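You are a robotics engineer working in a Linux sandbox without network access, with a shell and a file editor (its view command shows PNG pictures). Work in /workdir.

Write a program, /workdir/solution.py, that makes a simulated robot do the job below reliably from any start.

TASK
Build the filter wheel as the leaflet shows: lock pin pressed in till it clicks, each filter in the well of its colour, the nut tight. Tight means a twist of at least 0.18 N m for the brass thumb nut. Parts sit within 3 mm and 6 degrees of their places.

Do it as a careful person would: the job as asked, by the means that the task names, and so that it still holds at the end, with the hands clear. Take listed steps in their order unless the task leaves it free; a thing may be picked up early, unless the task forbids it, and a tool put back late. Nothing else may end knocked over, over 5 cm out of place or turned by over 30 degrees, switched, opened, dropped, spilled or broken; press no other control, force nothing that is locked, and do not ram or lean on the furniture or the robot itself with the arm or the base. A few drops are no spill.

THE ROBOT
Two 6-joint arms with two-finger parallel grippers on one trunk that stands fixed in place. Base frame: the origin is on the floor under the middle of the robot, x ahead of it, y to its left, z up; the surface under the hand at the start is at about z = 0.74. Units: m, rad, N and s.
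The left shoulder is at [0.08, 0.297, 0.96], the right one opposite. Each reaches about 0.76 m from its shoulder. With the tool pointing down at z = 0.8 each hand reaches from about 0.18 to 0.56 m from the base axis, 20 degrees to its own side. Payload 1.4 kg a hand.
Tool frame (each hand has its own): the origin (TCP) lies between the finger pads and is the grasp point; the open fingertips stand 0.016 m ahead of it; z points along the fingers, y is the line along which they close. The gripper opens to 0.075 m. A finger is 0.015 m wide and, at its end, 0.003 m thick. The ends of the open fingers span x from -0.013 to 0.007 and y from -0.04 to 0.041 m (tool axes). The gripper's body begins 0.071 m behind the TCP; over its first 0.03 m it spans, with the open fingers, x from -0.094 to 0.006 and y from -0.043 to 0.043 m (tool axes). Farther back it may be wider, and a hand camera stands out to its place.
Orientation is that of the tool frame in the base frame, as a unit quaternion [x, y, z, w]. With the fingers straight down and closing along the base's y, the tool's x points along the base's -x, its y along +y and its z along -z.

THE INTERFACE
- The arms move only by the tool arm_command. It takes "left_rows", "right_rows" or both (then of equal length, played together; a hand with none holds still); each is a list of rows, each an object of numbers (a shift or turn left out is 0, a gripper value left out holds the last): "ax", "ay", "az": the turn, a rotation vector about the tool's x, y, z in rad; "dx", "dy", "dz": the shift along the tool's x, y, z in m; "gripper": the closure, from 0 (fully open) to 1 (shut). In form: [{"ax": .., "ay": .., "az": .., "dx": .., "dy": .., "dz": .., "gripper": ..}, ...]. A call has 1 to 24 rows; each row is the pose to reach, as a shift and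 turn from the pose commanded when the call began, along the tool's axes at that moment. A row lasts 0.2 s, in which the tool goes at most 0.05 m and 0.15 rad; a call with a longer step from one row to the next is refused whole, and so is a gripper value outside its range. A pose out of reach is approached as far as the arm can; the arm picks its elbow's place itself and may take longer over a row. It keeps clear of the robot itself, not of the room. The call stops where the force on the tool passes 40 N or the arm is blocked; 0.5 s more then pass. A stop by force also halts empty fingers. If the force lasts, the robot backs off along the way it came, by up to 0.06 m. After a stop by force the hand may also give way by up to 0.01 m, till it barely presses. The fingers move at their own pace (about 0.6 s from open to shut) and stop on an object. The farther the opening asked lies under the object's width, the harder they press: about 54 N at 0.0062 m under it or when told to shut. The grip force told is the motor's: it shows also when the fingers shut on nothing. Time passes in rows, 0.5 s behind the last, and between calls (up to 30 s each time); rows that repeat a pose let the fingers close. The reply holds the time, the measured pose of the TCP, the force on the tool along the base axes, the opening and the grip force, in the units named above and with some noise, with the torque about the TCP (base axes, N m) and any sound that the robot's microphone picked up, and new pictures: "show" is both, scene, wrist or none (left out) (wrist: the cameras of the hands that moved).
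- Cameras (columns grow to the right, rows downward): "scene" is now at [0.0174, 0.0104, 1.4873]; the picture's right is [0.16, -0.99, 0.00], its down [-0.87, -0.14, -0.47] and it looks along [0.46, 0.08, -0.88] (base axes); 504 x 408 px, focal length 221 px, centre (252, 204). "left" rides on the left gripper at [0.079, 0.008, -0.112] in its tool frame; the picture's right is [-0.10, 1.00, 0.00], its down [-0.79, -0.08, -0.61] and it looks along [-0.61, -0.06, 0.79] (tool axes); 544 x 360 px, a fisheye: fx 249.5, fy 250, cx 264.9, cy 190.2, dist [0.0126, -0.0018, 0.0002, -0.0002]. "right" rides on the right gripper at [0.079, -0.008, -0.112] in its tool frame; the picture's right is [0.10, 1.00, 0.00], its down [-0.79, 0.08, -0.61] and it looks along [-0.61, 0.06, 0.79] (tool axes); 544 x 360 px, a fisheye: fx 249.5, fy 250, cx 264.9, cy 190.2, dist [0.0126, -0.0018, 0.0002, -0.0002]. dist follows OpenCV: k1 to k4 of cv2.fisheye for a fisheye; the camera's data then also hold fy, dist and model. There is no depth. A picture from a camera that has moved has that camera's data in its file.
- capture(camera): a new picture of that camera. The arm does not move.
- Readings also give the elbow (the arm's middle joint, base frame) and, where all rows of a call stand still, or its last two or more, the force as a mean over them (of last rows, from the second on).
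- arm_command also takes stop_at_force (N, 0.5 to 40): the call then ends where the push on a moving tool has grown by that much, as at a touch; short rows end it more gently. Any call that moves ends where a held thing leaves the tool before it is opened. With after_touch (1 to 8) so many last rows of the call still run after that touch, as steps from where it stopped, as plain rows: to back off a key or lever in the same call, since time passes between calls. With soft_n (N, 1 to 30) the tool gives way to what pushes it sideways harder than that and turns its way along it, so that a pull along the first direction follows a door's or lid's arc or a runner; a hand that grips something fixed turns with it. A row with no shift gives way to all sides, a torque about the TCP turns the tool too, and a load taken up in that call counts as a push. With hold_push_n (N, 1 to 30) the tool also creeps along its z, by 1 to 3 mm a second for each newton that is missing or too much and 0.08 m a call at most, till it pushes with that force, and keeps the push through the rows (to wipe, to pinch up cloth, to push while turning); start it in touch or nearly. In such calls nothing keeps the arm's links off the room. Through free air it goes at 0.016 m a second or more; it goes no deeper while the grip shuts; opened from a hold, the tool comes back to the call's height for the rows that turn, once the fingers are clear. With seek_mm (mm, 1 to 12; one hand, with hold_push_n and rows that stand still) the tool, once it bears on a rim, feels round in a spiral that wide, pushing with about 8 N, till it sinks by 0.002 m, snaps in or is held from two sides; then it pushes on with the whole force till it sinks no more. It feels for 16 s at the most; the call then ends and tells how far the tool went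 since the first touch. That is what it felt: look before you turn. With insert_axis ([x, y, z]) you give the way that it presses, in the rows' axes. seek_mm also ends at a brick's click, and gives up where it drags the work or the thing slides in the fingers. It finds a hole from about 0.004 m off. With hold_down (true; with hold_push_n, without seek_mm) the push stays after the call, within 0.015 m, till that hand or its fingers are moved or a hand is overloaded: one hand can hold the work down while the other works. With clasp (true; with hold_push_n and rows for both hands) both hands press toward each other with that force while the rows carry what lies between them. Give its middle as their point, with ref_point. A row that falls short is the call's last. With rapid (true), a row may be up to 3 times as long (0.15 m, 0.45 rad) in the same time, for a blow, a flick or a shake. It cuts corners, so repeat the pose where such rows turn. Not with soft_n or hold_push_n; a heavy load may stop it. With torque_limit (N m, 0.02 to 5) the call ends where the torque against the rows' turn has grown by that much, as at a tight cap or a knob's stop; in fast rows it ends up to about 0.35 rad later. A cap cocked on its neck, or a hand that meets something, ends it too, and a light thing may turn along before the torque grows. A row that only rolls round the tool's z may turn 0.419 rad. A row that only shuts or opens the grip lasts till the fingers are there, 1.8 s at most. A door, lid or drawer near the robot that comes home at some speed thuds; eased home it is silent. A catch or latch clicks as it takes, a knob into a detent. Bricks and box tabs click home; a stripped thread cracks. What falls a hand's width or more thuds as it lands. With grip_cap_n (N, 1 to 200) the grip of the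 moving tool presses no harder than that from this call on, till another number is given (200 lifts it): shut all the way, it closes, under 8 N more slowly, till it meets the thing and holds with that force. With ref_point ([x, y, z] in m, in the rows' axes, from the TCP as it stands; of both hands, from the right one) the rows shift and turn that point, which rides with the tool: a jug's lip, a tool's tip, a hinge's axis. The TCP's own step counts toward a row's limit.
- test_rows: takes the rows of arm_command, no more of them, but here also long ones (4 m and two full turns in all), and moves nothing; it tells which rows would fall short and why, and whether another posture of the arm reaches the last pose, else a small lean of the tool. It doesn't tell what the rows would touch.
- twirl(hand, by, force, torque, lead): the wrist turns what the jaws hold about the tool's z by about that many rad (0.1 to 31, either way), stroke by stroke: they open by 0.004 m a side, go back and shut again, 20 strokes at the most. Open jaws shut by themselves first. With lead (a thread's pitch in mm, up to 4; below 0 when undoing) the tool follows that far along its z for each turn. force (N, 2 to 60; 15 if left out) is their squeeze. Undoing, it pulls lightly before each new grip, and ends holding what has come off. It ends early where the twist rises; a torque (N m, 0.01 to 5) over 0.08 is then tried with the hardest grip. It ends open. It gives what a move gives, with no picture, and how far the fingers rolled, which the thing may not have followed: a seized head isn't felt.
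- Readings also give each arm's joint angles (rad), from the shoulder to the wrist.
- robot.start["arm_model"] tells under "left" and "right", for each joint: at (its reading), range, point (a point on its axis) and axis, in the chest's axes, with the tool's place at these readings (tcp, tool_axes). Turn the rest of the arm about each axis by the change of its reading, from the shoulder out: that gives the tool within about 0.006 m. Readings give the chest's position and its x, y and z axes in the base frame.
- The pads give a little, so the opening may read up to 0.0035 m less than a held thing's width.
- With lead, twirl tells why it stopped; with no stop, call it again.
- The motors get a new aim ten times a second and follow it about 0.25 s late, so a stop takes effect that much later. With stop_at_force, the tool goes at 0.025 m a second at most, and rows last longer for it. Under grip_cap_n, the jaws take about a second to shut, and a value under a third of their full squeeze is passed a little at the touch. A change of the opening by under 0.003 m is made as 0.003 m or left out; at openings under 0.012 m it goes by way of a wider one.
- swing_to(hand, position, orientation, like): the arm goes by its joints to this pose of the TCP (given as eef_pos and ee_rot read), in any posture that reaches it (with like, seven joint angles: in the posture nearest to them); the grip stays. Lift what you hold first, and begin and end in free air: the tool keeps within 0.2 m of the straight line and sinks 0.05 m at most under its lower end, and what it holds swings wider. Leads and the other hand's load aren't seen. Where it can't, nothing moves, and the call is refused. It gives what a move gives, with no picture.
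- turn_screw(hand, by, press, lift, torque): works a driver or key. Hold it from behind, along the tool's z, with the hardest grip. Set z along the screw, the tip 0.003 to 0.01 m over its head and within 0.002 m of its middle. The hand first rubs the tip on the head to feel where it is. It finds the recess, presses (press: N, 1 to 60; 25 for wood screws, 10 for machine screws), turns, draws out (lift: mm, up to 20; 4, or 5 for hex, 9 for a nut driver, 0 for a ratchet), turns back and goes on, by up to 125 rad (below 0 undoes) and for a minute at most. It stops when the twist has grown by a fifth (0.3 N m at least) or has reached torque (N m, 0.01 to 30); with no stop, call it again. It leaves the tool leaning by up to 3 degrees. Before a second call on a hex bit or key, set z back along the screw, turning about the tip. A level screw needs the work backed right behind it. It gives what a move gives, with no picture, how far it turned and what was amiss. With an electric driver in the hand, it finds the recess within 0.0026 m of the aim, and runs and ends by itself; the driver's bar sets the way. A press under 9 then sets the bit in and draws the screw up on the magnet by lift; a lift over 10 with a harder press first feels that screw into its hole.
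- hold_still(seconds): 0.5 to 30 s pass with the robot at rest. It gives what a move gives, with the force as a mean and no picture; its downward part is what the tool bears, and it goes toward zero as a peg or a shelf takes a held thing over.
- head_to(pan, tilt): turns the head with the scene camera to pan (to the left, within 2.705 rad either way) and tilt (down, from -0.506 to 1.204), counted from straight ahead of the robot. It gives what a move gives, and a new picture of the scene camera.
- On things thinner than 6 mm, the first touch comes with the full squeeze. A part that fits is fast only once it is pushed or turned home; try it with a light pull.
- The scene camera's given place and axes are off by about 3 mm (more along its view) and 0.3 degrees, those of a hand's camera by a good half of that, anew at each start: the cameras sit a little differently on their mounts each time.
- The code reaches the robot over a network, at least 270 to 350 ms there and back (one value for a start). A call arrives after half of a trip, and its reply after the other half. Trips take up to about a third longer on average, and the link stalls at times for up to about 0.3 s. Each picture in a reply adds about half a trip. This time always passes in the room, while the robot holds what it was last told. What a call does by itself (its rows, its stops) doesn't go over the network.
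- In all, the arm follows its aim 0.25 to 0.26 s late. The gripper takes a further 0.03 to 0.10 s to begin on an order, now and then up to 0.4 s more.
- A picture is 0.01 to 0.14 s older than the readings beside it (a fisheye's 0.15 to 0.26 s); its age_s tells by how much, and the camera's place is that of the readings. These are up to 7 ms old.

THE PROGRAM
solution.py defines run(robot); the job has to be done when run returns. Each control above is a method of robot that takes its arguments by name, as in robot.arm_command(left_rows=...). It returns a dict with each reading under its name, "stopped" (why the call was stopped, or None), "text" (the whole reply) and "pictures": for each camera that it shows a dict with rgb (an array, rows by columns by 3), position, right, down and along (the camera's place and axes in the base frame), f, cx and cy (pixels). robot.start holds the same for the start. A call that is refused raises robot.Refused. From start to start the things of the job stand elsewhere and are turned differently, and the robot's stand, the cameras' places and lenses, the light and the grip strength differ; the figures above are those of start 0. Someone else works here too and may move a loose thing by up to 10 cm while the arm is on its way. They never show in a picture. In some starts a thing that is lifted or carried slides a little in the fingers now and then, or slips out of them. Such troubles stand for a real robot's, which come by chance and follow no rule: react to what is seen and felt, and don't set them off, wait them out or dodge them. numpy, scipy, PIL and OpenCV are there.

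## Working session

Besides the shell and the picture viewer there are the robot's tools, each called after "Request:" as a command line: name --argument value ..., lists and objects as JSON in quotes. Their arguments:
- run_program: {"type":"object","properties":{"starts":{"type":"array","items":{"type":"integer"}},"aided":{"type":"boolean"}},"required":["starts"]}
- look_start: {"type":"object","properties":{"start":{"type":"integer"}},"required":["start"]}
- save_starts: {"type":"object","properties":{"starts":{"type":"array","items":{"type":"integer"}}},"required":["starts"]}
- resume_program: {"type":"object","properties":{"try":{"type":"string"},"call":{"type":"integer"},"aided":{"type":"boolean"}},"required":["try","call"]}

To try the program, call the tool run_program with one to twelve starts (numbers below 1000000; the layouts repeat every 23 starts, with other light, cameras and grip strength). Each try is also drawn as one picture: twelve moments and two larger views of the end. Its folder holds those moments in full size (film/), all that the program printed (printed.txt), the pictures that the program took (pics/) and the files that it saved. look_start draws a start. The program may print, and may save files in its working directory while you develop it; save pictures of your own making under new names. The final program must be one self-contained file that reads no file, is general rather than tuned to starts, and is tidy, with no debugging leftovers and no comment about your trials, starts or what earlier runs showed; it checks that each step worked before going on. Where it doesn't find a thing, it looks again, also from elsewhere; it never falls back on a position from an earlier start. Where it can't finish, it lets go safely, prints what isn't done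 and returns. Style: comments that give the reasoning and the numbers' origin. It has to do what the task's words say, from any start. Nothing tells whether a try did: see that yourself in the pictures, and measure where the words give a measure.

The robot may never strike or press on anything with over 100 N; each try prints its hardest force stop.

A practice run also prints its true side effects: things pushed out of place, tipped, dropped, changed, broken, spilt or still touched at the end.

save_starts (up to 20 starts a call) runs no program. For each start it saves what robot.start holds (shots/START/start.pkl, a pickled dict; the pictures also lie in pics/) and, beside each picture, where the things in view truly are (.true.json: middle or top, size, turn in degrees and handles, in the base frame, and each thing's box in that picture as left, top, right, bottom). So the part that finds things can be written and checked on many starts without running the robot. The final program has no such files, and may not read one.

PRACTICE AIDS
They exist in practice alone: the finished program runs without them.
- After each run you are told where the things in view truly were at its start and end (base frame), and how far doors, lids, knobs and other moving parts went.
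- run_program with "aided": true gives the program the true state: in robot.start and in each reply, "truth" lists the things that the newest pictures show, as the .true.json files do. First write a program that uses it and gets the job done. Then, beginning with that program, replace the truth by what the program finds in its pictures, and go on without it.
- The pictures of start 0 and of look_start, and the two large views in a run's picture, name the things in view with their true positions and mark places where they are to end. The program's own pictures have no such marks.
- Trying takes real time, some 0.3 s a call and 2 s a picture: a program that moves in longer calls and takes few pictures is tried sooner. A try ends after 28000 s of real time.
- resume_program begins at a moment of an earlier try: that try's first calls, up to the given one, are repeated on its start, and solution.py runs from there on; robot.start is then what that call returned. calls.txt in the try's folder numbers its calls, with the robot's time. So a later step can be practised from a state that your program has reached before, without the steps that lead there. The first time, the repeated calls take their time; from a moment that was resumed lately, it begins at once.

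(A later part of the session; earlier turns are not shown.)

View /workdir/tmp/a.png

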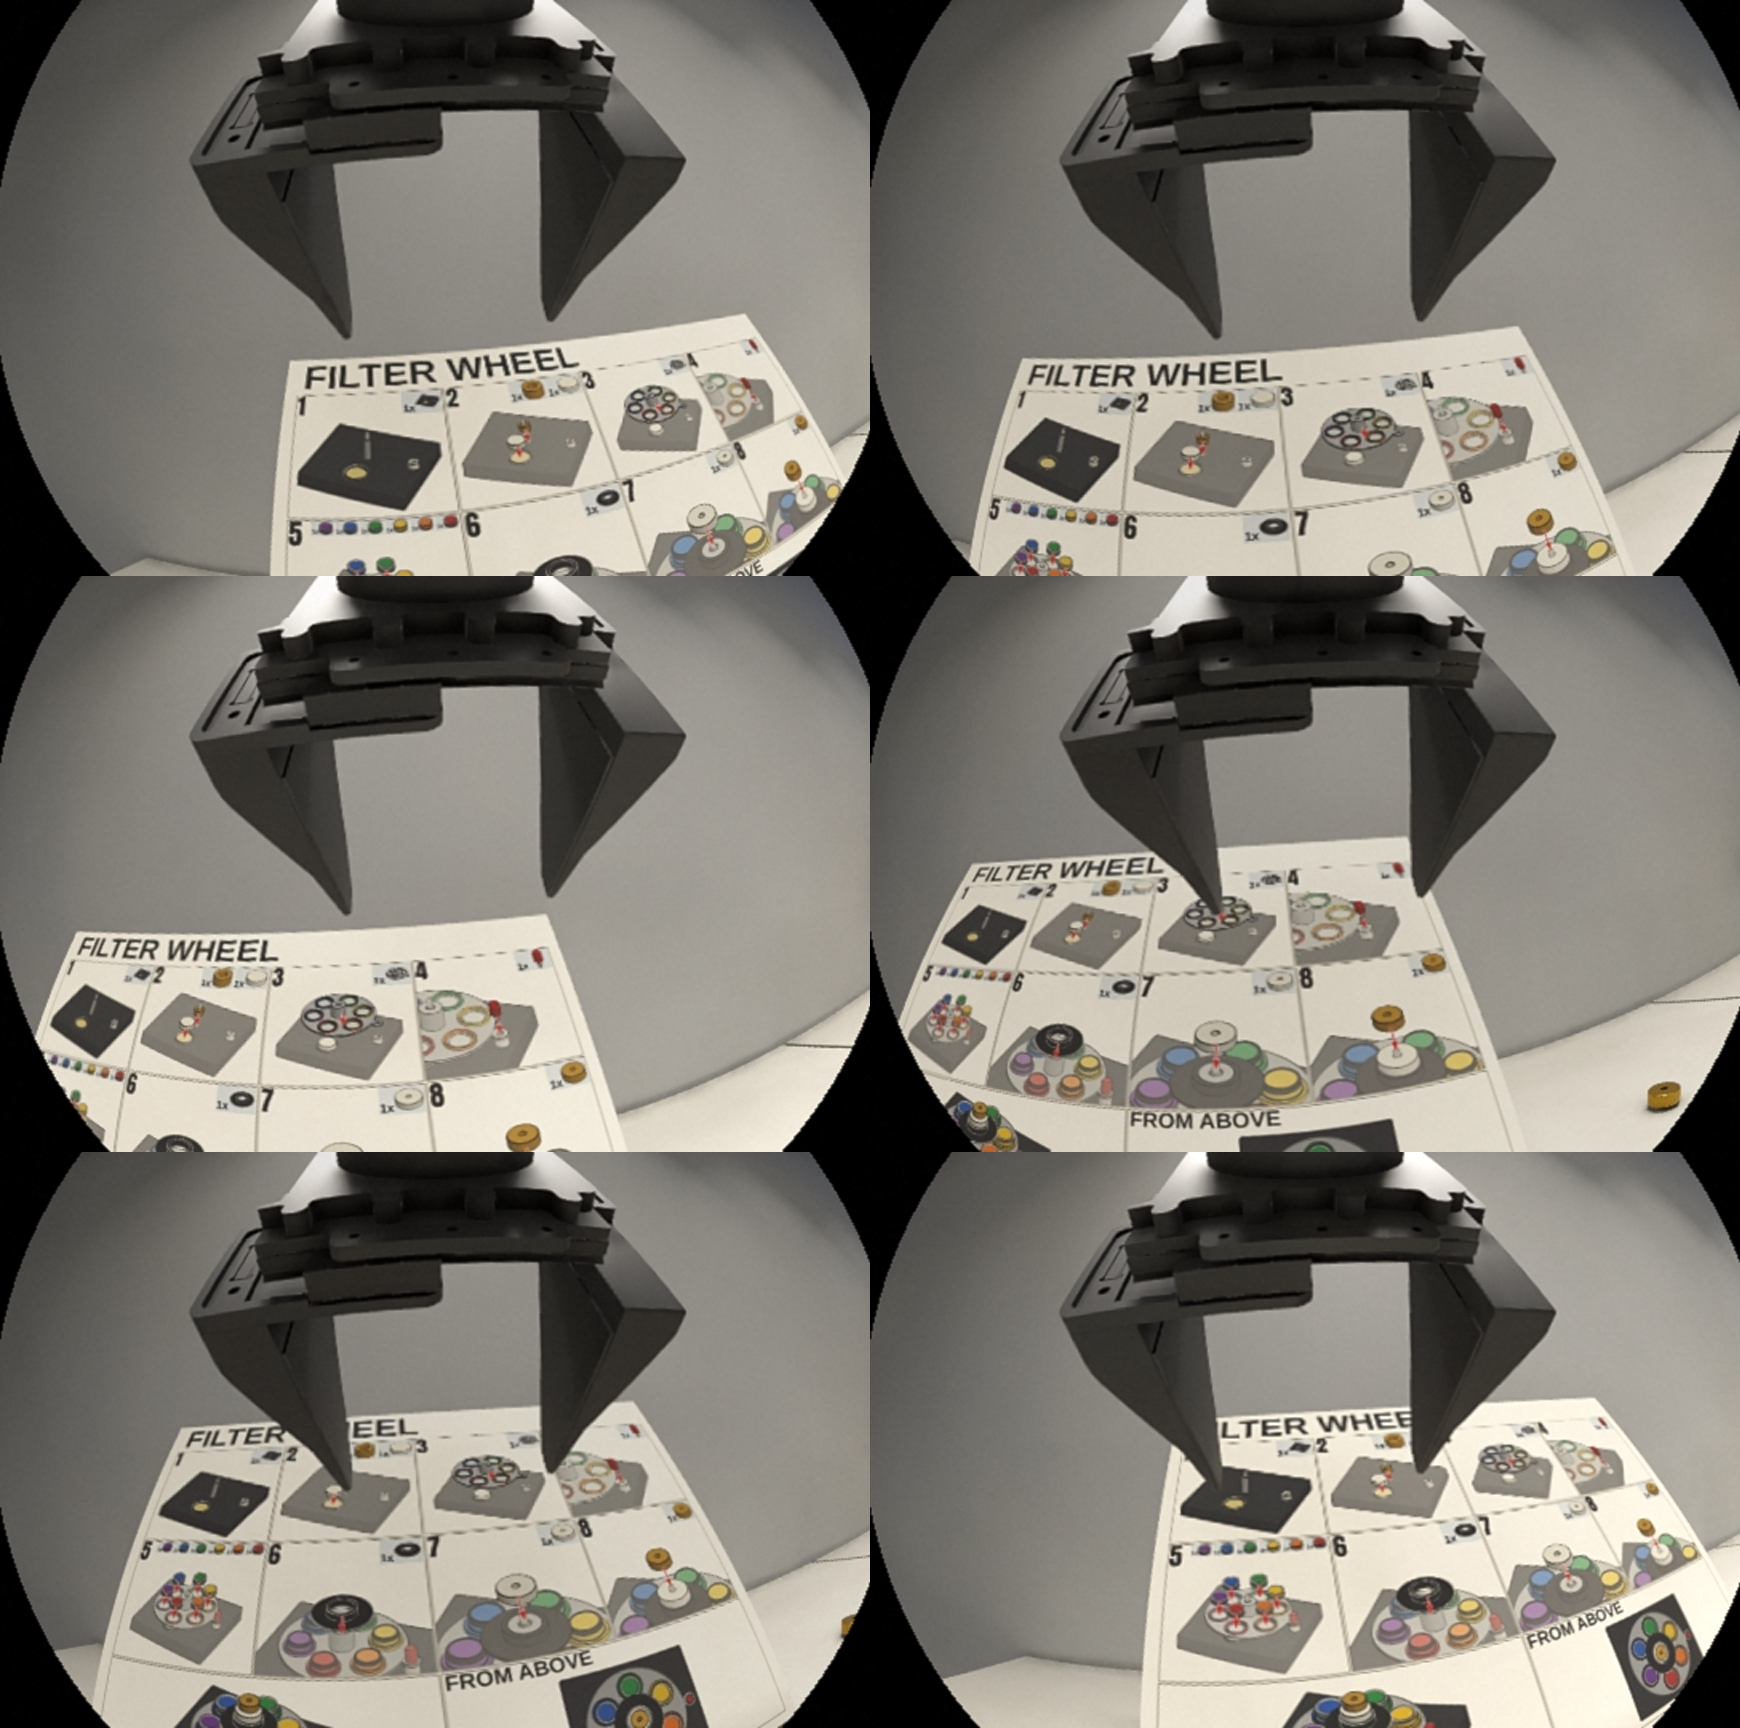

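```bash
cd /workdir; mkdir -p dev; cat > dev/xlib.py <<'E'
import numpy as np, pickle, json, cv2
from scipy.spatial.transform import Rotation as Rot
DOWN=np.array([[-1.,0,0],[0,1,0],[0,0,-1]])
def rv(v): return Rot.from_rotvec(v).as_matrix()
def Rz(a): return rv([0,0,a])
def Ry(a): return rv([0,a,0])
def Rx(a): return rv([a,0,0])
def logR(R): return Rot.from_matrix(R).as_rotvec()
def tool(yaw,tilt):
    return Rz(yaw)@Ry(-tilt)@DOWN
J=[0,1,3,4,5,6]
class Kin:
    def __init__(s,m,chest=(0,0,0.96)):
        s.at=np.array(m['at'])[J]; s.rng=np.array(m['range'])[J]
        s.pt=np.array(m['point'])[J]+chest; ax=np.array(m['axis'])[J]; s.ax=ax/np.linalg.norm(ax,axis=1)[:,None]
        s.p0=np.array(m['tcp'])+chest; s.R0=Rot.from_matrix(np.array(m['tool_axes']).T).as_matrix()
    def fk(s,q,jac=False):
        R=np.eye(3);t=np.zeros(3);A=[];P=[]
        for i in range(6):
            A.append(R@s.ax[i]);P.append(R@s.pt[i]+t)
            Ri=cv2.Rodrigues(s.ax[i]*(q[i]-s.at[i]))[0]
            t=t+R@(s.pt[i]-Ri@s.pt[i]);R=R@Ri
        p=R@s.p0+t;R=R@s.R0
        if not jac: return p,R
        A=np.array(A);P=np.array(P)
        return p,R,np.vstack([np.cross(A,p-P).T,A.T]),P
    def ik(s,p,R,q0=None,it=60):
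        q=np.array(s.at if q0 is None else q0,float)
        for k in range(it):
            pp,RR,Jm,_=s.fk(q,True)
            e=np.r_[p-pp,cv2.Rodrigues(R@RR.T)[0].ravel()]
            if np.abs(e).max()<1e-4: return q,True
            W=np.array([1,1,1,.3,.3,.3])[:,None]
            Jw=Jm*W
            dq=np.linalg.solve(Jw.T@Jw+1e-4*np.eye(6),Jw.T@(e*W[:,0]))
            dq*=min(1,0.4/np.abs(dq).max())
            q=np.clip(q+dq,s.rng[:,0],s.rng[:,1])
        return q,False
class Cam:
    def __init__(s,d):
        s.p=np.array(d['position'],float); s.R=Rot.from_matrix(np.array([d['right'],d['down'],d['along']],float).T).as_matrix()
        s.f=np.array([d['f'],d.get('fy',d['f'])]); s.c=np.array([d['cx'],d['cy']]); s.k=np.array(d['dist']) if 'dist' in d else None
    def projc(s,X):
        if s.k is None: return X[...,:2]/X[...,2:]*s.f+s.c
        r=np.hypot(X[...,0],X[...,1])+1e-12; th=np.arctan2(r,X[...,2]); t2=th*th
        td=th*(1+t2*(s.k[0]+t2*(s.k[1]+t2*(s.k[2]+t2*s.k[3]))))
        return X[...,:2]*(td/r)[...,None]*s.f+s.c
    def proj(s,X): return s.projc((np.asarray(X)-s.p)@s.R)
    def rayc(s,uv):
        m=(np.asarray(uv,float)-s.c)/s.f
        if s.k is None:
            d=np.concatenate([m,np.ones(m.shape[:-1]+(1,))],-1); return d/np.linalg.norm(d,axis=-1,keepdims=True)
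        td=np.hypot(m[...,0],m[...,1])+1e-12; th=td.copy()
        for _ in range(5):
            t2=th*th; th=td/(1+t2*(s.k[0]+t2*(s.k[1]+t2*(s.k[2]+t2*s.k[3]))))
        return np.concatenate([m*(np.sin(th)/td)[...,None],np.cos(th)[...,None]],-1)
    def ray(s,uv): return s.rayc(uv)@s.R.T
    def hit(s,uv,z):
        d=s.ray(uv); return s.p+d*((z-s.p[2])/d[...,2:])
def swing(robot,h,p,R):
    try:
        return robot.swing_to(hand=h,position=list(map(float,p)),orientation=list(map(float,Rot.from_matrix(R).as_quat())))
    except robot.Refused as e: print('refused',p,e)
E
cat > solution.py <<'E'
import sys; sys.path.insert(0,'/workdir/dev')
from xlib import *
def run(robot):
    a=np.radians(35); n=np.array([-np.cos(a),0,np.sin(a)]); up=np.array([np.sin(a),0,np.cos(a)])
    b=np.array([0.647,0.212,0.74]); R=tool(0,np.radians(50))
    swing(robot,'left',(0.55,0.3,1.05),R)
    for h in (0.30,0.22,0.15):
        for y in (0.15,0.05,-0.05,-0.15)[::1 if h!=0.22 else -1]:
            r=swing(robot,'left',b+up*h+[0,y,0]+n*(0.06 if h>.2 else 0.085),R)
            if r: robot.hold_still(seconds=0.5); robot.capture(camera='left')
E
```

```text
(no output)
```

Request:
run_program --starts '[0]'

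```text
start 0: the program ran to its end; ended at 17 s after 21 calls; force stops 0; side effects: none; picture: runs/004_start0/film.png
truly, at the start (base frame, m): filter viewer lamp middle [0.46, 0.138, 0.792], turned -90.0 degrees; opal diffuser middle [0.389, 0.555, 0.746], turned -51.0 degrees; brass collar middle [0.34, 0.252, 0.747], turned -180.0 degrees; filter turret middle [0.523, 0.385, 0.757], turned 8.0 degrees; red filter cell middle [0.479, -0.048, 0.748], turned 124.0 degrees; orange filter cell middle [0.39, -0.056, 0.748], turned -25.0 degrees; yellow filter cell middle [0.419, -0.004, 0.748], turned 89.0 degrees; green filter cell middle [0.626, -0.212, 0.748], turned -44.0 degrees; blue filter cell middle [0.333, -0.029, 0.748], turned 163.0 degrees; purple filter cell middle [0.326, 0.14, 0.748], turned 173.0 degrees; keeper ring middle [0.46, -0.148, 0.747], turned 44.0 degrees; thick washer middle [0.304, -0.123, 0.745], turned -109.0 degrees; brass thumb nut middle [0.703, -0.15, 0.747], turned 90.0 degrees; lock pin middle [0.332, 0.202, 0.747], turned -86.0 degrees; pin holder middle [0.375, 0.475, 0.75], turned -90.0 degrees
truly, at the end (base frame, m): filter viewer lamp middle [0.46, 0.138, 0.792], turned -90.0 degrees; opal diffuser middle [0.389, 0.555, 0.746], turned -51.0 degrees; brass collar middle [0.34, 0.252, 0.747], turned -180.0 degrees; filter turret middle [0.523, 0.385, 0.757], turned 8.0 degrees; red filter cell middle [0.479, -0.048, 0.748], turned 124.0 degrees; orange filter cell middle [0.39, -0.056, 0.748], turned -25.0 degrees; yellow filter cell middle [0.419, -0.004, 0.748], turned 89.0 degrees; green filter cell middle [0.626, -0.212, 0.748], turned -44.0 degrees; blue filter cell middle [0.333,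 -0.029, 0.748], turned 163.0 degrees; purple filter cell middle [0.326, 0.14, 0.748], turned 173.0 degrees; keeper ring middle [0.46, -0.148, 0.747], turned 44.0 degrees; thick washer middle [0.304, -0.123, 0.745], turned -109.0 degrees; brass thumb nut middle [0.703, -0.15, 0.747], turned 90.0 degrees; lock pin middle [0.332, 0.202, 0.747], turned -86.0 degrees; leaflet middle [0.742, 0.215, 0.873], turned -88.0 degrees
refused [0.76992381 0.362      1.0201602 ] it found no way there; nothing moved
refused [0.76992381 0.262      1.0201602 ] it found no way there; nothing moved
refused [0.76992381 0.162      1.0201602 ] it found no way there; nothing moved
refused [0.76992381 0.062      1.0201602 ] it found no way there; nothing moved
refused [0.72403769 0.062      0.95462804] it found no way there; nothing moved
refused [0.72403769 0.162      0.95462804] it found no way there; nothing moved
refused [0.72403769 0.262      0.95462804] it found no way there; nothing moved
refused [0.72403769 0.362      0.95462804] it found no way there; nothing moved
```

```bash
cd /workdir; ls runs/004_start0/pics | tr '\n' ' '; python3 - <<'E'
import cv2,numpy as np,glob
f=sorted(glob.glob('runs/004_start0/pics/*left.png'))[1:]
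ims=[cv2.resize(cv2.imread(x)[::-1,::-1][120:,60:480],None,fx=2.2,fy=2.2,interpolation=cv2.INTER_CUBIC) for x in f[:4]]
cv2.imwrite('tmp/a.png',np.vstack([np.hstack(ims[i*2:i*2+2]) for i in range(2)]))
E
```

```text
000_left.json 000_left.png 000_right.json 000_right.png 000_scene.json 000_scene.png 013_left.json 013_left.png 016_left.json 016_left.png 020_left.json 020_left.png 023_left.json 023_left.png 
```

View /workdir/tmp/a.png

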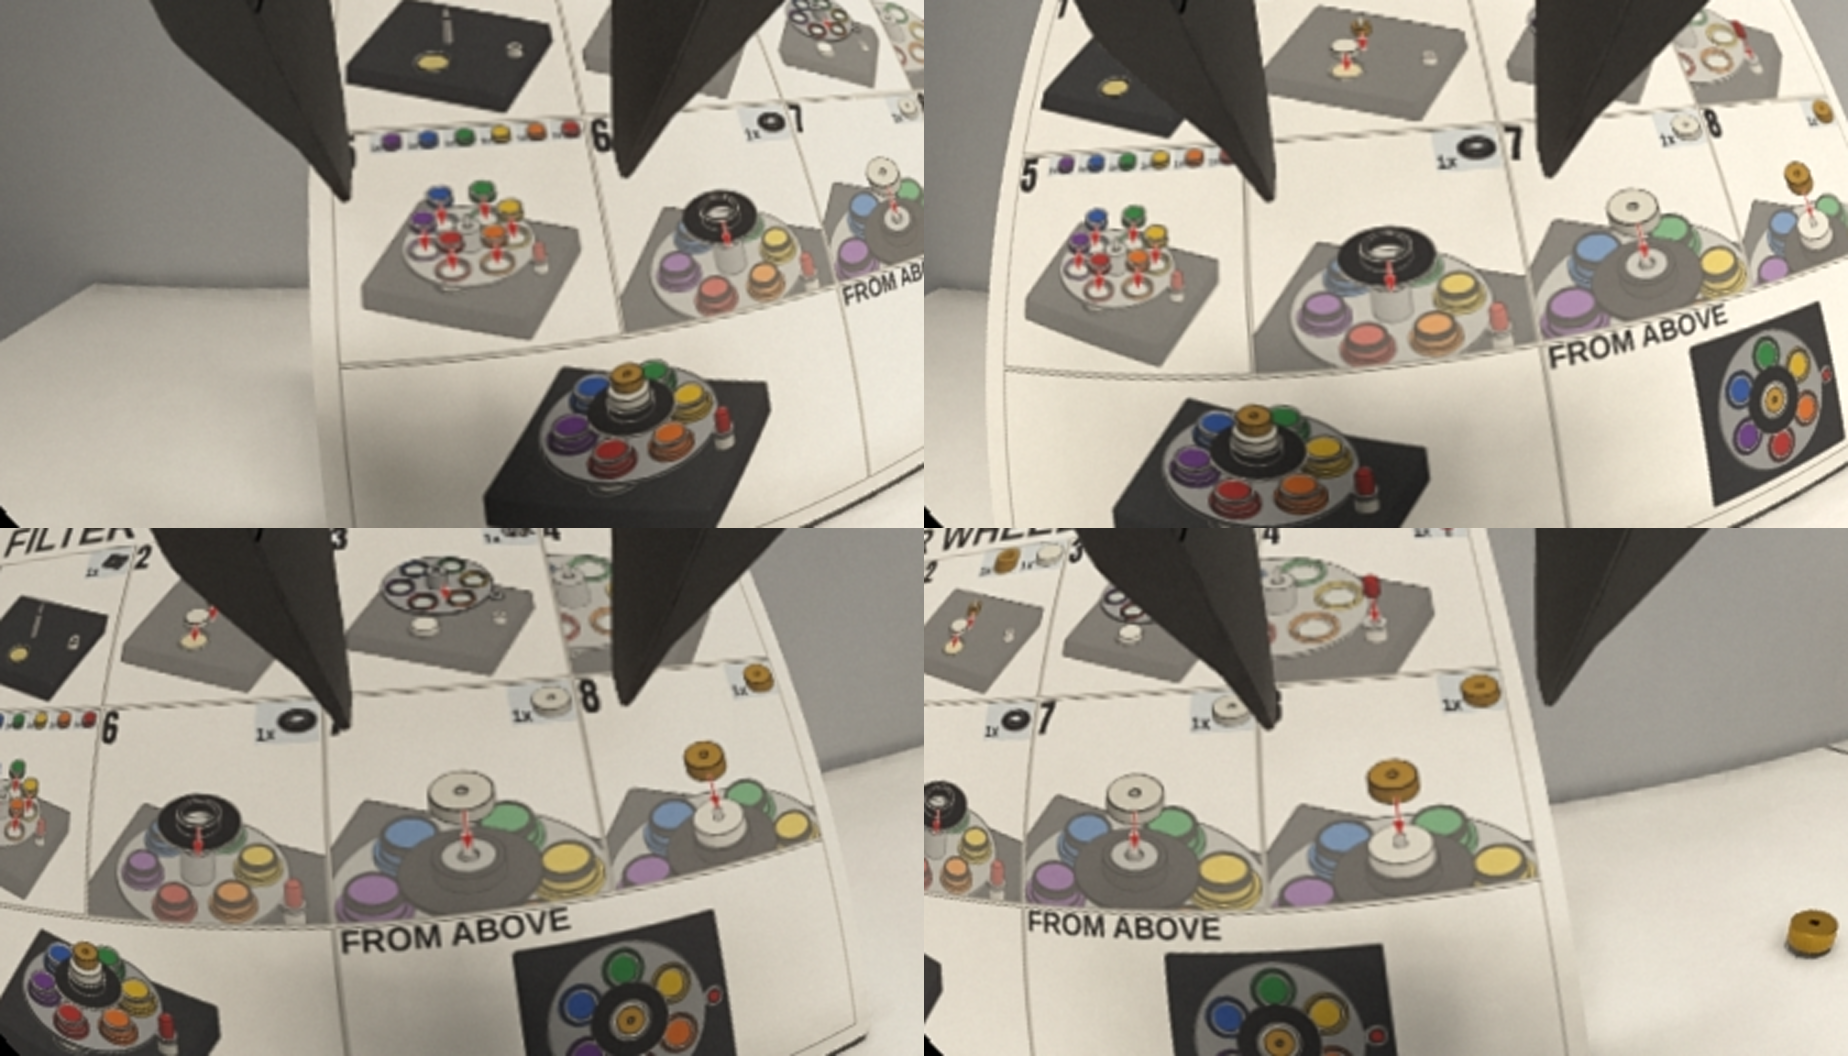

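View /workdir/runs/004_start0/film.png

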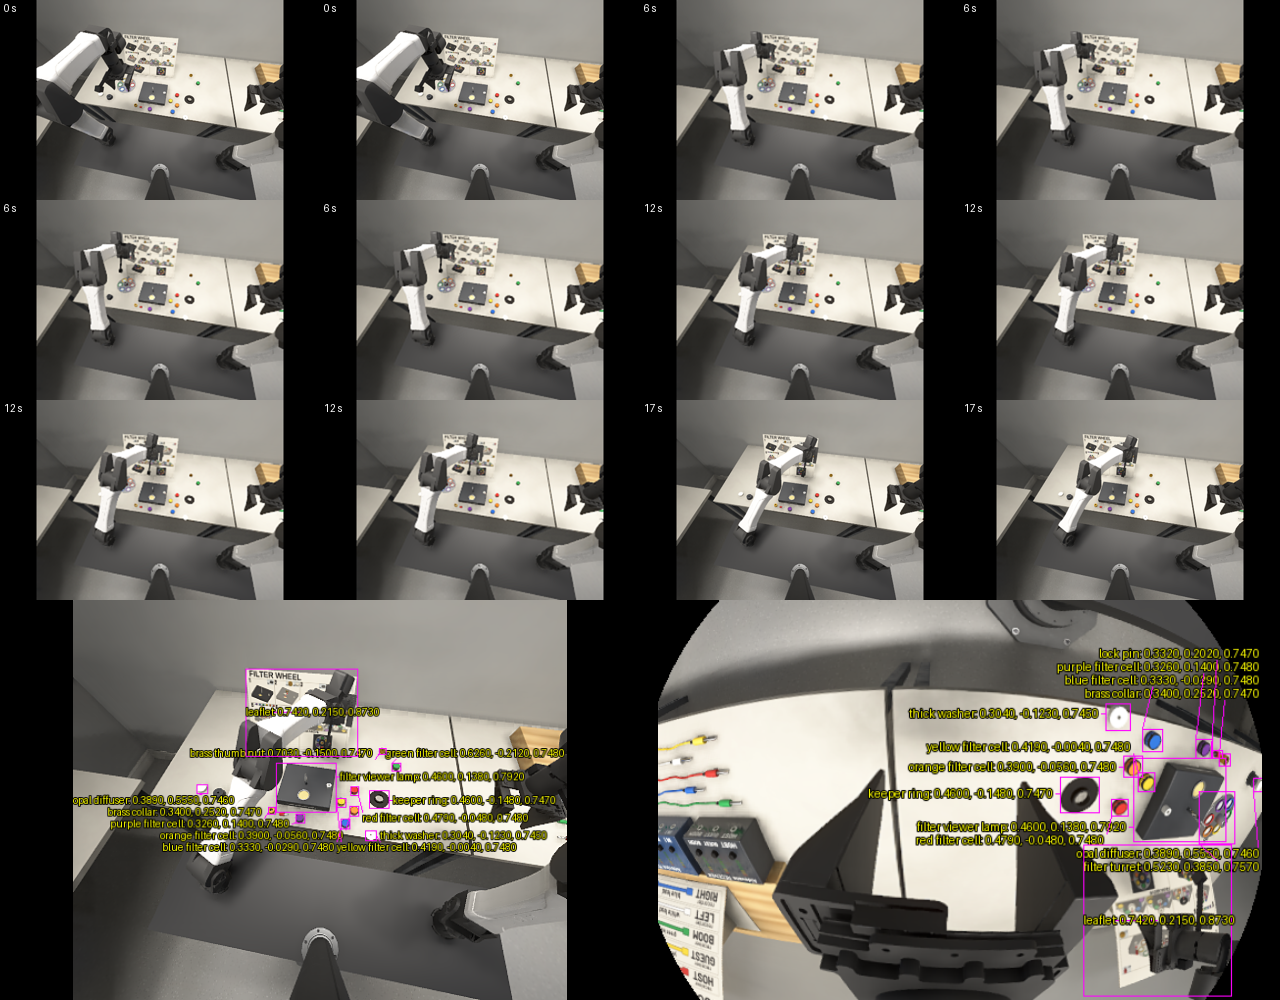

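```bash
cd /workdir; cat > solution.py <<'E'
import sys; sys.path.insert(0,'/workdir/dev')
from xlib import *
def run(robot):
    log=[]
    T={t['name']:np.array(t['centre']) for t in robot.start['truth']}
    def look(h,P,yaw,tilt,off,tag):
        R=tool(np.radians(yaw),np.radians(tilt))
        p=np.array(P)-R@np.array(off)
        r=swing(robot,h,p,R)
        if not r: return
        r=robot.hold_still(seconds=0.5); c=robot.capture(camera=h)
        log.append(dict(tag=tag,hand=h,cmd=(p,R),read={k:v for k,v in r.items() if k not in('pictures',)},pic=c['pictures'][h]))
    L=T['filter viewer lamp']
    for yaw,tilt,off in [(-20,0,(0,0,0.2)),(-20,0,(0,0,0.12)),(-20,0,(0,0,0.085)),(-20,20,(0,0,0.12)),(-70,0,(0,0,0.1)),(40,0,(0,0,0.1)),(-20,45,(0,0,0.12))]:
        look('left',L,yaw,tilt,off,'lamp')
    look('left',[0.46,0.05,0.79],-30,20,(0,0,0.06),'socket')
    look('left',[0.41,0.138,0.78],-30,0,(-0.01,0,0.095),'window')
    for yaw,tilt,off in [(10,0,(0,0,0.2)),(10,10,(0,0,0.1)),(10,10,(0,0,0.055)),(-50,10,(0,0,0.07)),(60,10,(0,0,0.07)),(10,35,(0,0,0.08))]:
        look('left',T['filter turret'],yaw,tilt,off,'turret')
    for n in ['opal diffuser','pin holder','brass collar','lock pin','purple filter cell']:
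        a=np.degrees(np.arctan2(T[n][1]-0.3,T[n][0]-0.06))
        look('left',T[n],a,0,(0,0,0.15),n)
        look('left',T[n],a,0,(0,0,0.05 if n[0] in 'lp' else 0.035),n)
        if n[0] in 'o' or n=='pin holder': look('left',T[n],a,25,(0,0,0.04),n)
    swing(robot,'left',(0.3,0.4,1.0),DOWN)
    for n in ['thick washer','keeper ring','red filter cell','green filter cell','brass thumb nut']:
        a=np.degrees(np.arctan2(T[n][1]+0.3,T[n][0]-0.06))
        t=0 if n[0] in 'tkr' else 30
        look('right',T[n],a,t,(0,0,0.15),n)
        look('right',T[n],a,t,(0,0,0.04 if t==0 else 0.08),n)
        if t==0: look('right',T[n],a,25,(0,0,0.05),n)
    pickle.dump(dict(log=log,truth=robot.start['truth'],model=robot.start['arm_model']),open('log.pkl','wb'))
E
```

```text
(no output)
```

Request:
run_program --starts '[0]' --aided true

```text
start 0: the program ran to its end; ended at 125 s after 113 calls; force stops 0; side effects: none; picture: runs/005_start0/film.png
truly, at the start (base frame, m): filter viewer lamp middle [0.46, 0.138, 0.792], turned -90.0 degrees; opal diffuser middle [0.389, 0.555, 0.746], turned -51.0 degrees; brass collar middle [0.34, 0.252, 0.747], turned -180.0 degrees; filter turret middle [0.523, 0.385, 0.757], turned 8.0 degrees; red filter cell middle [0.479, -0.048, 0.748], turned 124.0 degrees; orange filter cell middle [0.39, -0.056, 0.748], turned -25.0 degrees; yellow filter cell middle [0.419, -0.004, 0.748], turned 89.0 degrees; green filter cell middle [0.626, -0.212, 0.748], turned -44.0 degrees; blue filter cell middle [0.333, -0.029, 0.748], turned 163.0 degrees; purple filter cell middle [0.326, 0.14, 0.748], turned 173.0 degrees; keeper ring middle [0.46, -0.148, 0.747], turned 44.0 degrees; thick washer middle [0.304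, -0.123, 0.745], turned -109.0 degrees; brass thumb nut middle [0.703, -0.15, 0.747], turned 90.0 degrees; lock pin middle [0.332, 0.202, 0.747], turned -86.0 degrees; pin holder middle [0.375, 0.475, 0.75], turned -90.0 degrees
truly, at the end (base frame, m): filter viewer lamp middle [0.46, 0.138, 0.792], turned -90.0 degrees; opal diffuser middle [0.389, 0.555, 0.746], turned -51.0 degrees; brass collar middle [0.34, 0.252, 0.747], turned -180.0 degrees; filter turret middle [0.523, 0.385, 0.757], turned 8.0 degrees; red filter cell middle [0.479, -0.048, 0.748], turned 124.0 degrees; orange filter cell middle [0.39, -0.056, 0.748], turned -25.0 degrees; yellow filter cell middle [0.419, -0.004, 0.748], turned 89.0 degrees; green filter cell middle [0.626, -0.212, 0.748], turned -44.0 degrees; blue filter cell middle [0.333, -0.029, 0.748], turned 163.0 degrees; purple filter cell middle [0.331, 0.042, 0.748], turned 166.0 degrees; keeper ring middle [0.46, -0.148, 0.747], turned 44.0 degrees; thick washer middle [0.304, -0.123, 0.745], turned -109.0 degrees; brass thumb nut middle [0.703, -0.15, 0.747], turned 90.0 degrees; lock pin middle [0.332, 0.202, 0.747], turned -86.0 degrees; pin holder middle [0.375, 0.475, 0.75], turned -90.0 degrees; leaflet middle [0.742, 0.215, 0.873], turned -88.0 degrees
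refused [0.46  0.138 0.992] it found no way there; nothing moved
refused [0.523 0.385 0.957] it found no way there; nothing moved
refused [ 0.479 -0.048  0.898] it found no way there; nothing moved
refused [ 0.6640459  -0.15908727  0.81628203] it found no way there; nothing moved
```

```bash
cd /workdir; cat > dev/show.py <<'E'
import pickle,cv2,numpy as np,sys
def montage(ims,n,path):
    h=max(i.shape[0] for i in ims);w=max(i.shape[1] for i in ims)
    ims=[cv2.copyMakeBorder(i,0,h-i.shape[0],0,w-i.shape[1],cv2.BORDER_CONSTANT) for i in ims]
    while len(ims)%n: ims.append(ims[0]*0)
    cv2.imwrite(path,np.vstack([np.hstack(ims[i:i+n]) for i in range(0,len(ims),n)]))
def crop(rgb,box,s,label=None):
    im=cv2.resize(np.ascontiguousarray(rgb[box[1]:box[3],box[0]:box[2],::-1]),None,fx=s,fy=s,interpolation=cv2.INTER_CUBIC)
    if label is not None: cv2.putText(im,str(label),(4,20),0,0.6,(0,0,255),2)
    return im
E
python3 - <<'E'
import sys; sys.path.insert(0,'dev')
from show import *
D=pickle.load(open('runs/005_start0/log.pkl','rb'));L=D['log']
print([(i,l['tag']) for i,l in enumerate(L)])
montage([crop(L[i]['pic']['rgb'],(110,20,420,260),2,i) for i in range(0,9)],3,'tmp/a.png')
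E
```

```text
[(0, 'lamp'), (1, 'lamp'), (2, 'lamp'), (3, 'lamp'), (4, 'lamp'), (5, 'lamp'), (6, 'socket'), (7, 'window'), (8, 'turret'), (9, 'turret'), (10, 'turret'), (11, 'turret'), (12, 'turret'), (13, 'opal diffuser'), (14, 'opal diffuser'), (15, 'opal diffuser'), (16, 'pin holder'), (17, 'pin holder'), (18, 'pin holder'), (19, 'brass collar'), (20, 'brass collar'), (21, 'lock pin'), (22, 'lock pin'), (23, 'purple filter cell'), (24, 'purple filter cell'), (25, 'thick washer'), (26, 'thick washer'), (27, 'thick washer'), (28, 'keeper ring'), (29, 'keeper ring'), (30, 'keeper ring'), (31, 'red filter cell'), (32, 'red filter cell'), (33, 'green filter cell'), (34, 'green filter cell'), (35, 'brass thumb nut')]
```

View /workdir/tmp/a.png

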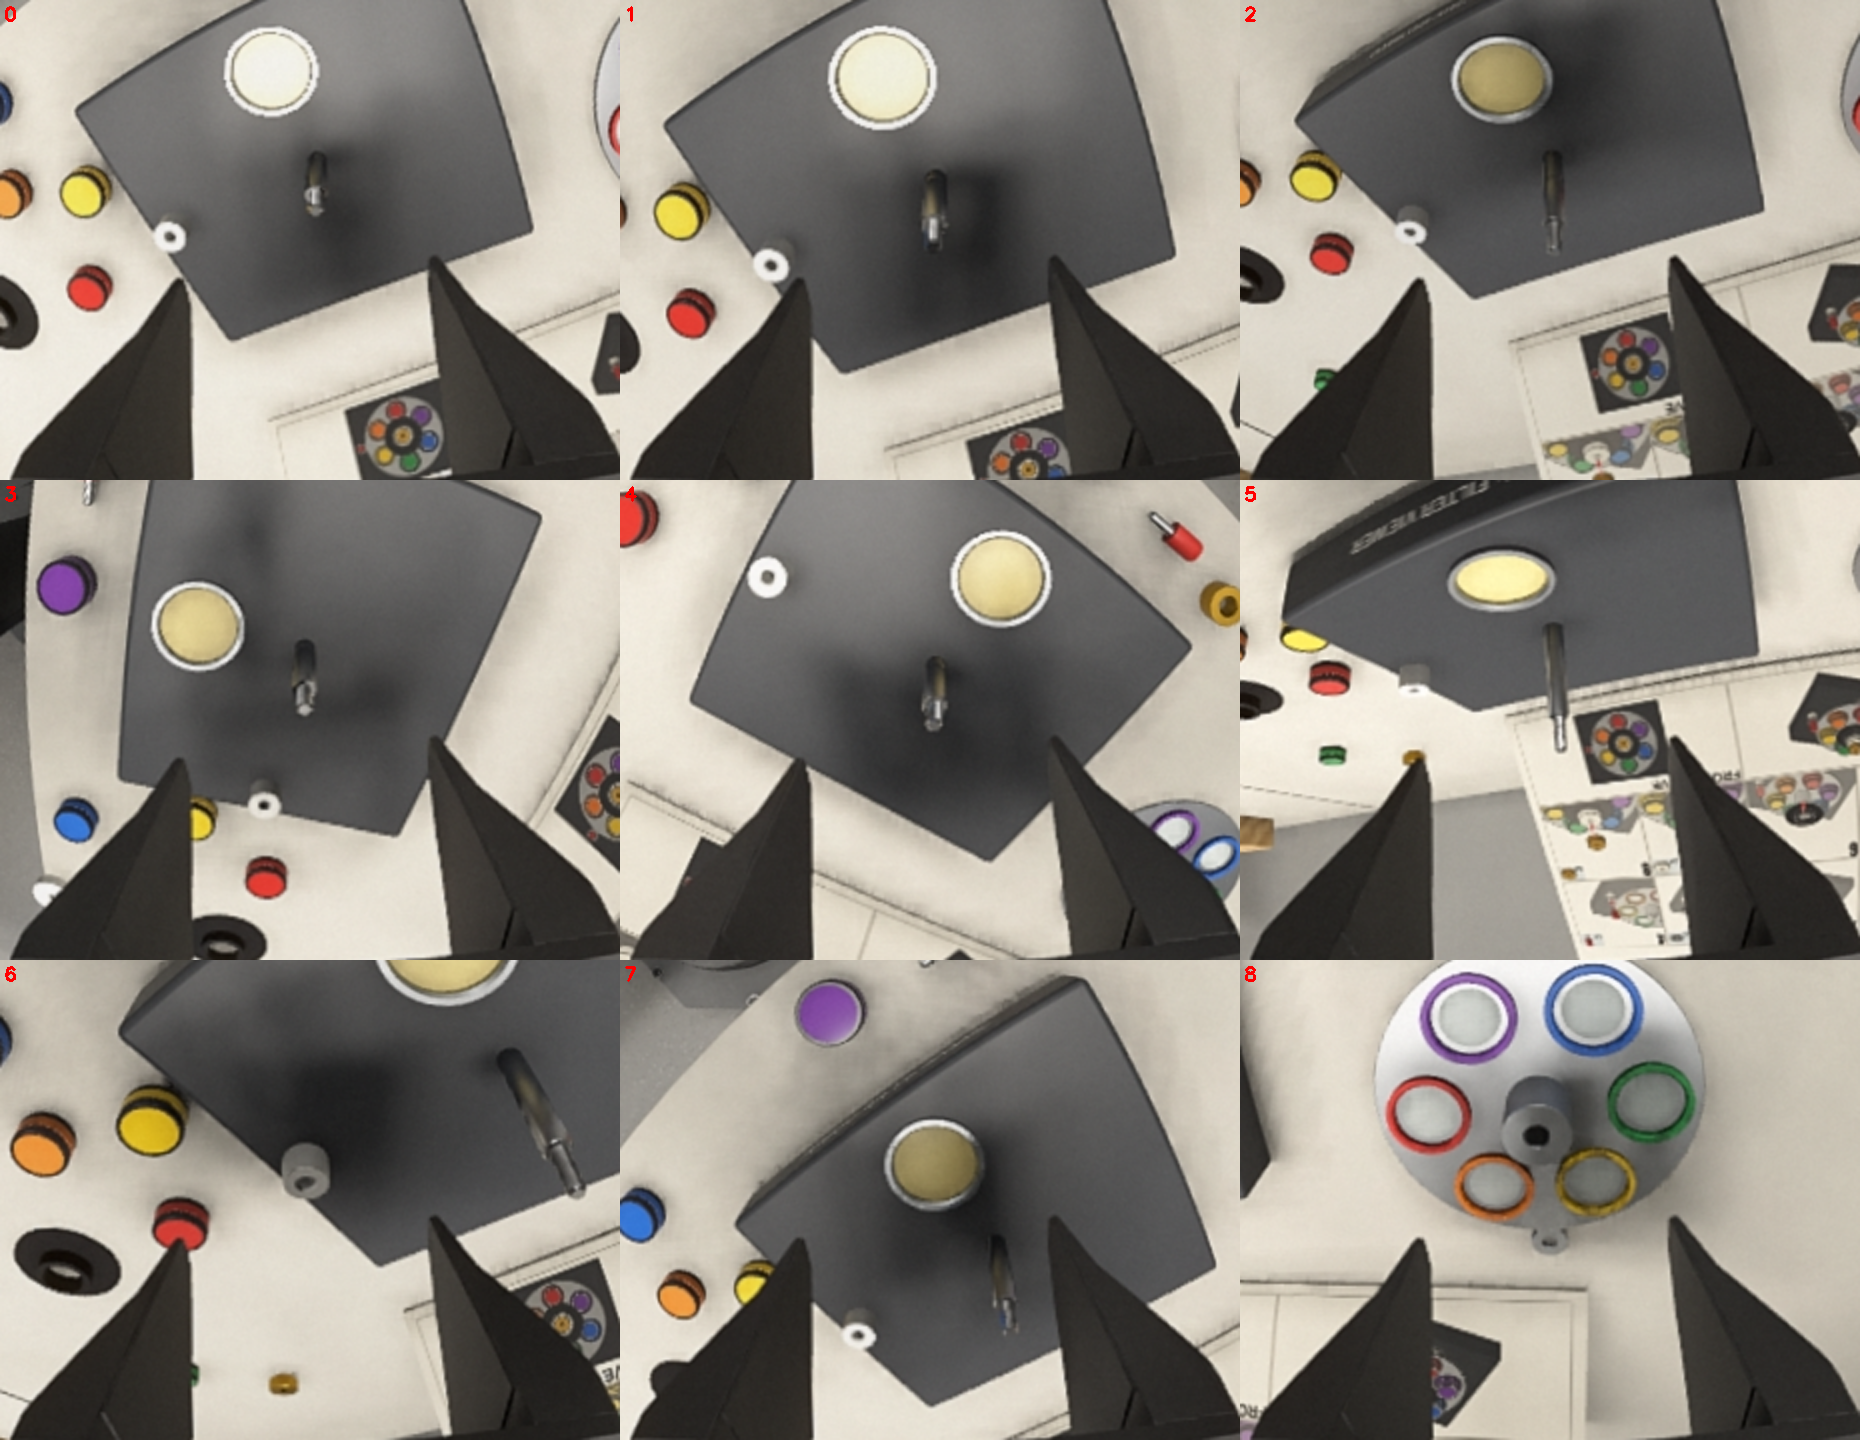

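```bash
cd /workdir; python3 - <<'E'
import sys; sys.path.insert(0,'dev')
from show import *
D=pickle.load(open('runs/005_start0/log.pkl','rb'));L=D['log']
ims=[crop(L[i]['pic']['rgb'],(205,75,325,185),3.8,i) for i in [14,15,17,18,20,22,26,27,29,30,31,32,34,35]]
ims+=[crop(L[i]['pic']['rgb'],(145,20,385,240),1.9,i) for i in [9,12]]
montage(ims,4,'tmp/a.png')
E
```

```text
(no output)
```

View /workdir/tmp/a.png

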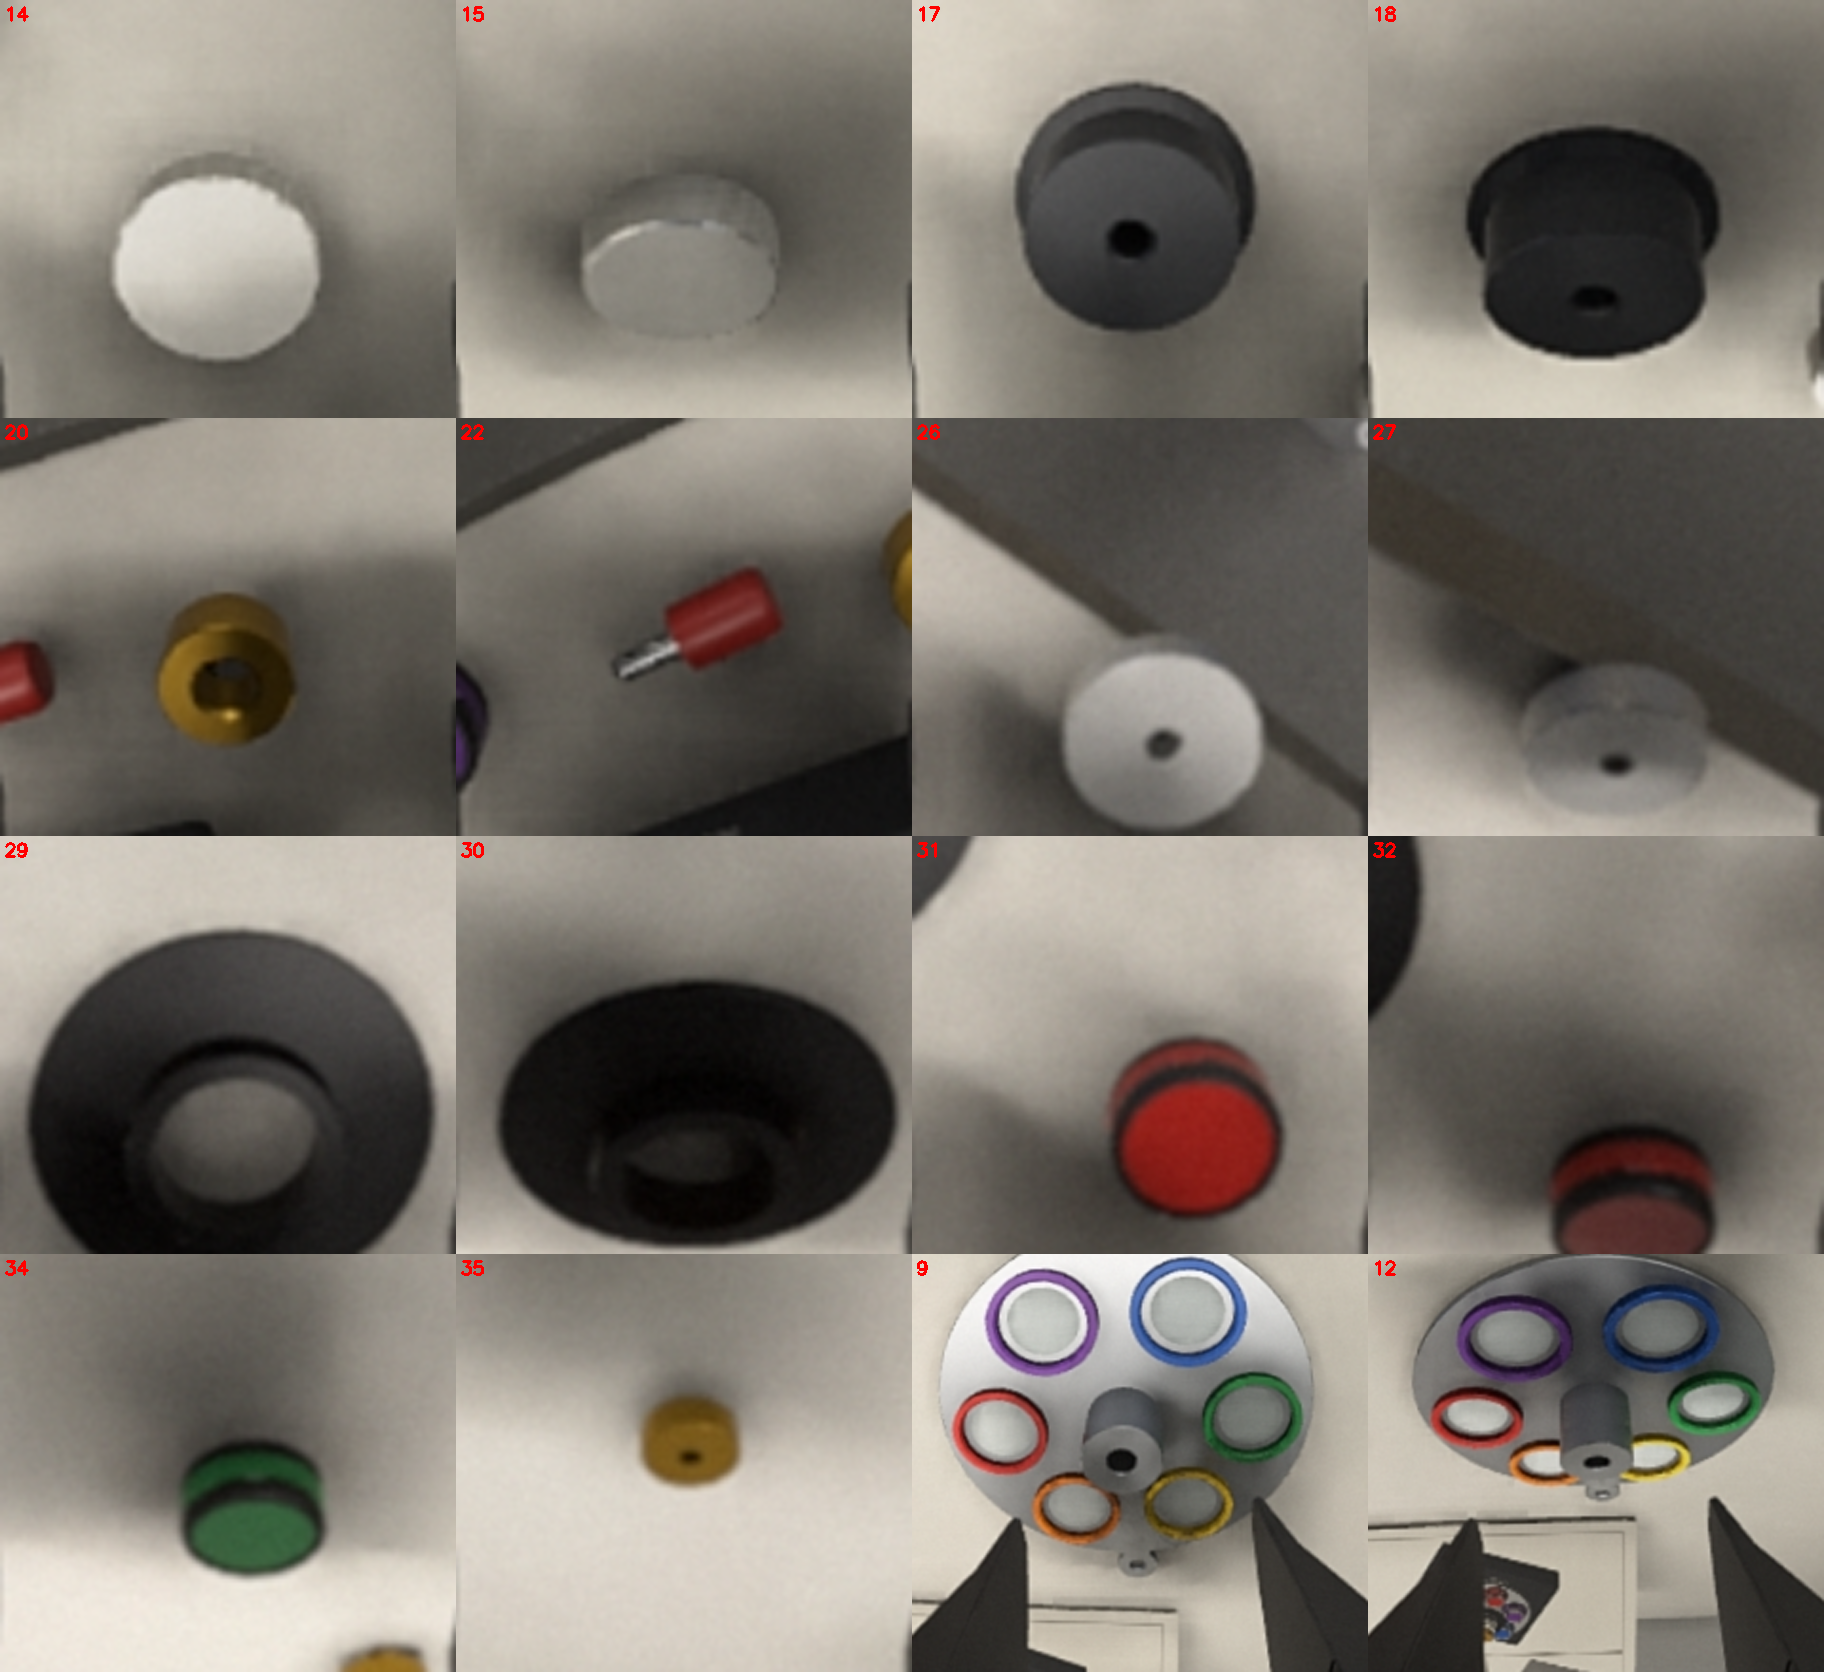

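```bash
cd /workdir; cat > tmp/ov.py <<'E'
import sys; sys.path.insert(0,'dev')
from show import *
from xlib import *
D=pickle.load(open('runs/005_start0/log.pkl','rb'));L=D['log']
T={t['name']:t for t in D['truth']}
a=np.linspace(0,2*np.pi,50)
ims=[]
for i in [0,3,4,5,8,13,19,25,28]:
    c=Cam(L[i]['pic']); s=1.15
    im=crop(L[i]['pic']['rgb'],(0,0,544,360),s,i)
    def dr(X):
        uv=(c.proj(X)+0.5)*s-0.5
        cv2.polylines(im,[np.round(uv*16).astype(np.int32)],False,(255,0,255),1,cv2.LINE_AA,4)
    for n,t in T.items():
        P=np.array(t['centre'])
        if 'lamp' in n:
            R=Rz(np.radians(t['yaw'])); C=np.array([[1,1],[1,-1],[-1,-1],[-1,1],[1,1]])*[.102,.088]
            for k in range(4):
                X=np.linspace(C[k],C[k+1],10); dr(np.c_[X,np.full(10,0.776-P[2])]@R.T+P)
            dr(np.array([P+[0,0,-.016],P+[0,0,.052]]))
        else:
            r=t['size'][1]/2; dr(np.c_[P[0]+r*np.cos(a),P[1]+r*np.sin(a),np.full(50,t['foot_top_z'][1])])
    ims.append(im)
    print(i,np.round((np.array(L[i]['read'][L[i]['hand']+'_eef_pos'])-L[i]['cmd'][0])*1e3,1), np.round(np.degrees(logR(Rot.from_quat(L[i]['read'][L[i]['hand']+'_ee_rot']).as_matrix()@L[i]['cmd'][1].T)),2))
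montage(ims,3,'tmp/a.png')
E
python3 tmp/ov.py
```

```text
0 [-0.8  0.5  1.4] [-0.09  0.13  0.42]
3 [0.8 1.5 2.7] [-0.17 -0.44  0.62]
4 [-0.6 -0.6 -2.4] [ 0.1   0.4  -0.59]
5 [ 0.5  0.4 -1.6] [0.12 0.64 0.44]
8 [0.4 3.1 1.5] [ 0.31 -0.46  0.04]
13 [-0.3  0.2  1.2] [ 0.22 -0.29  0.03]
19 [-0.7  0.5 -1.5] [-0.09  0.35  0.09]
25 [ 0.1 -0.1  1.6] [ 0.14 -0.07  0.04]
28 [-0.3  1.6  1. ] [ 0.51 -0.26  0.62]
```

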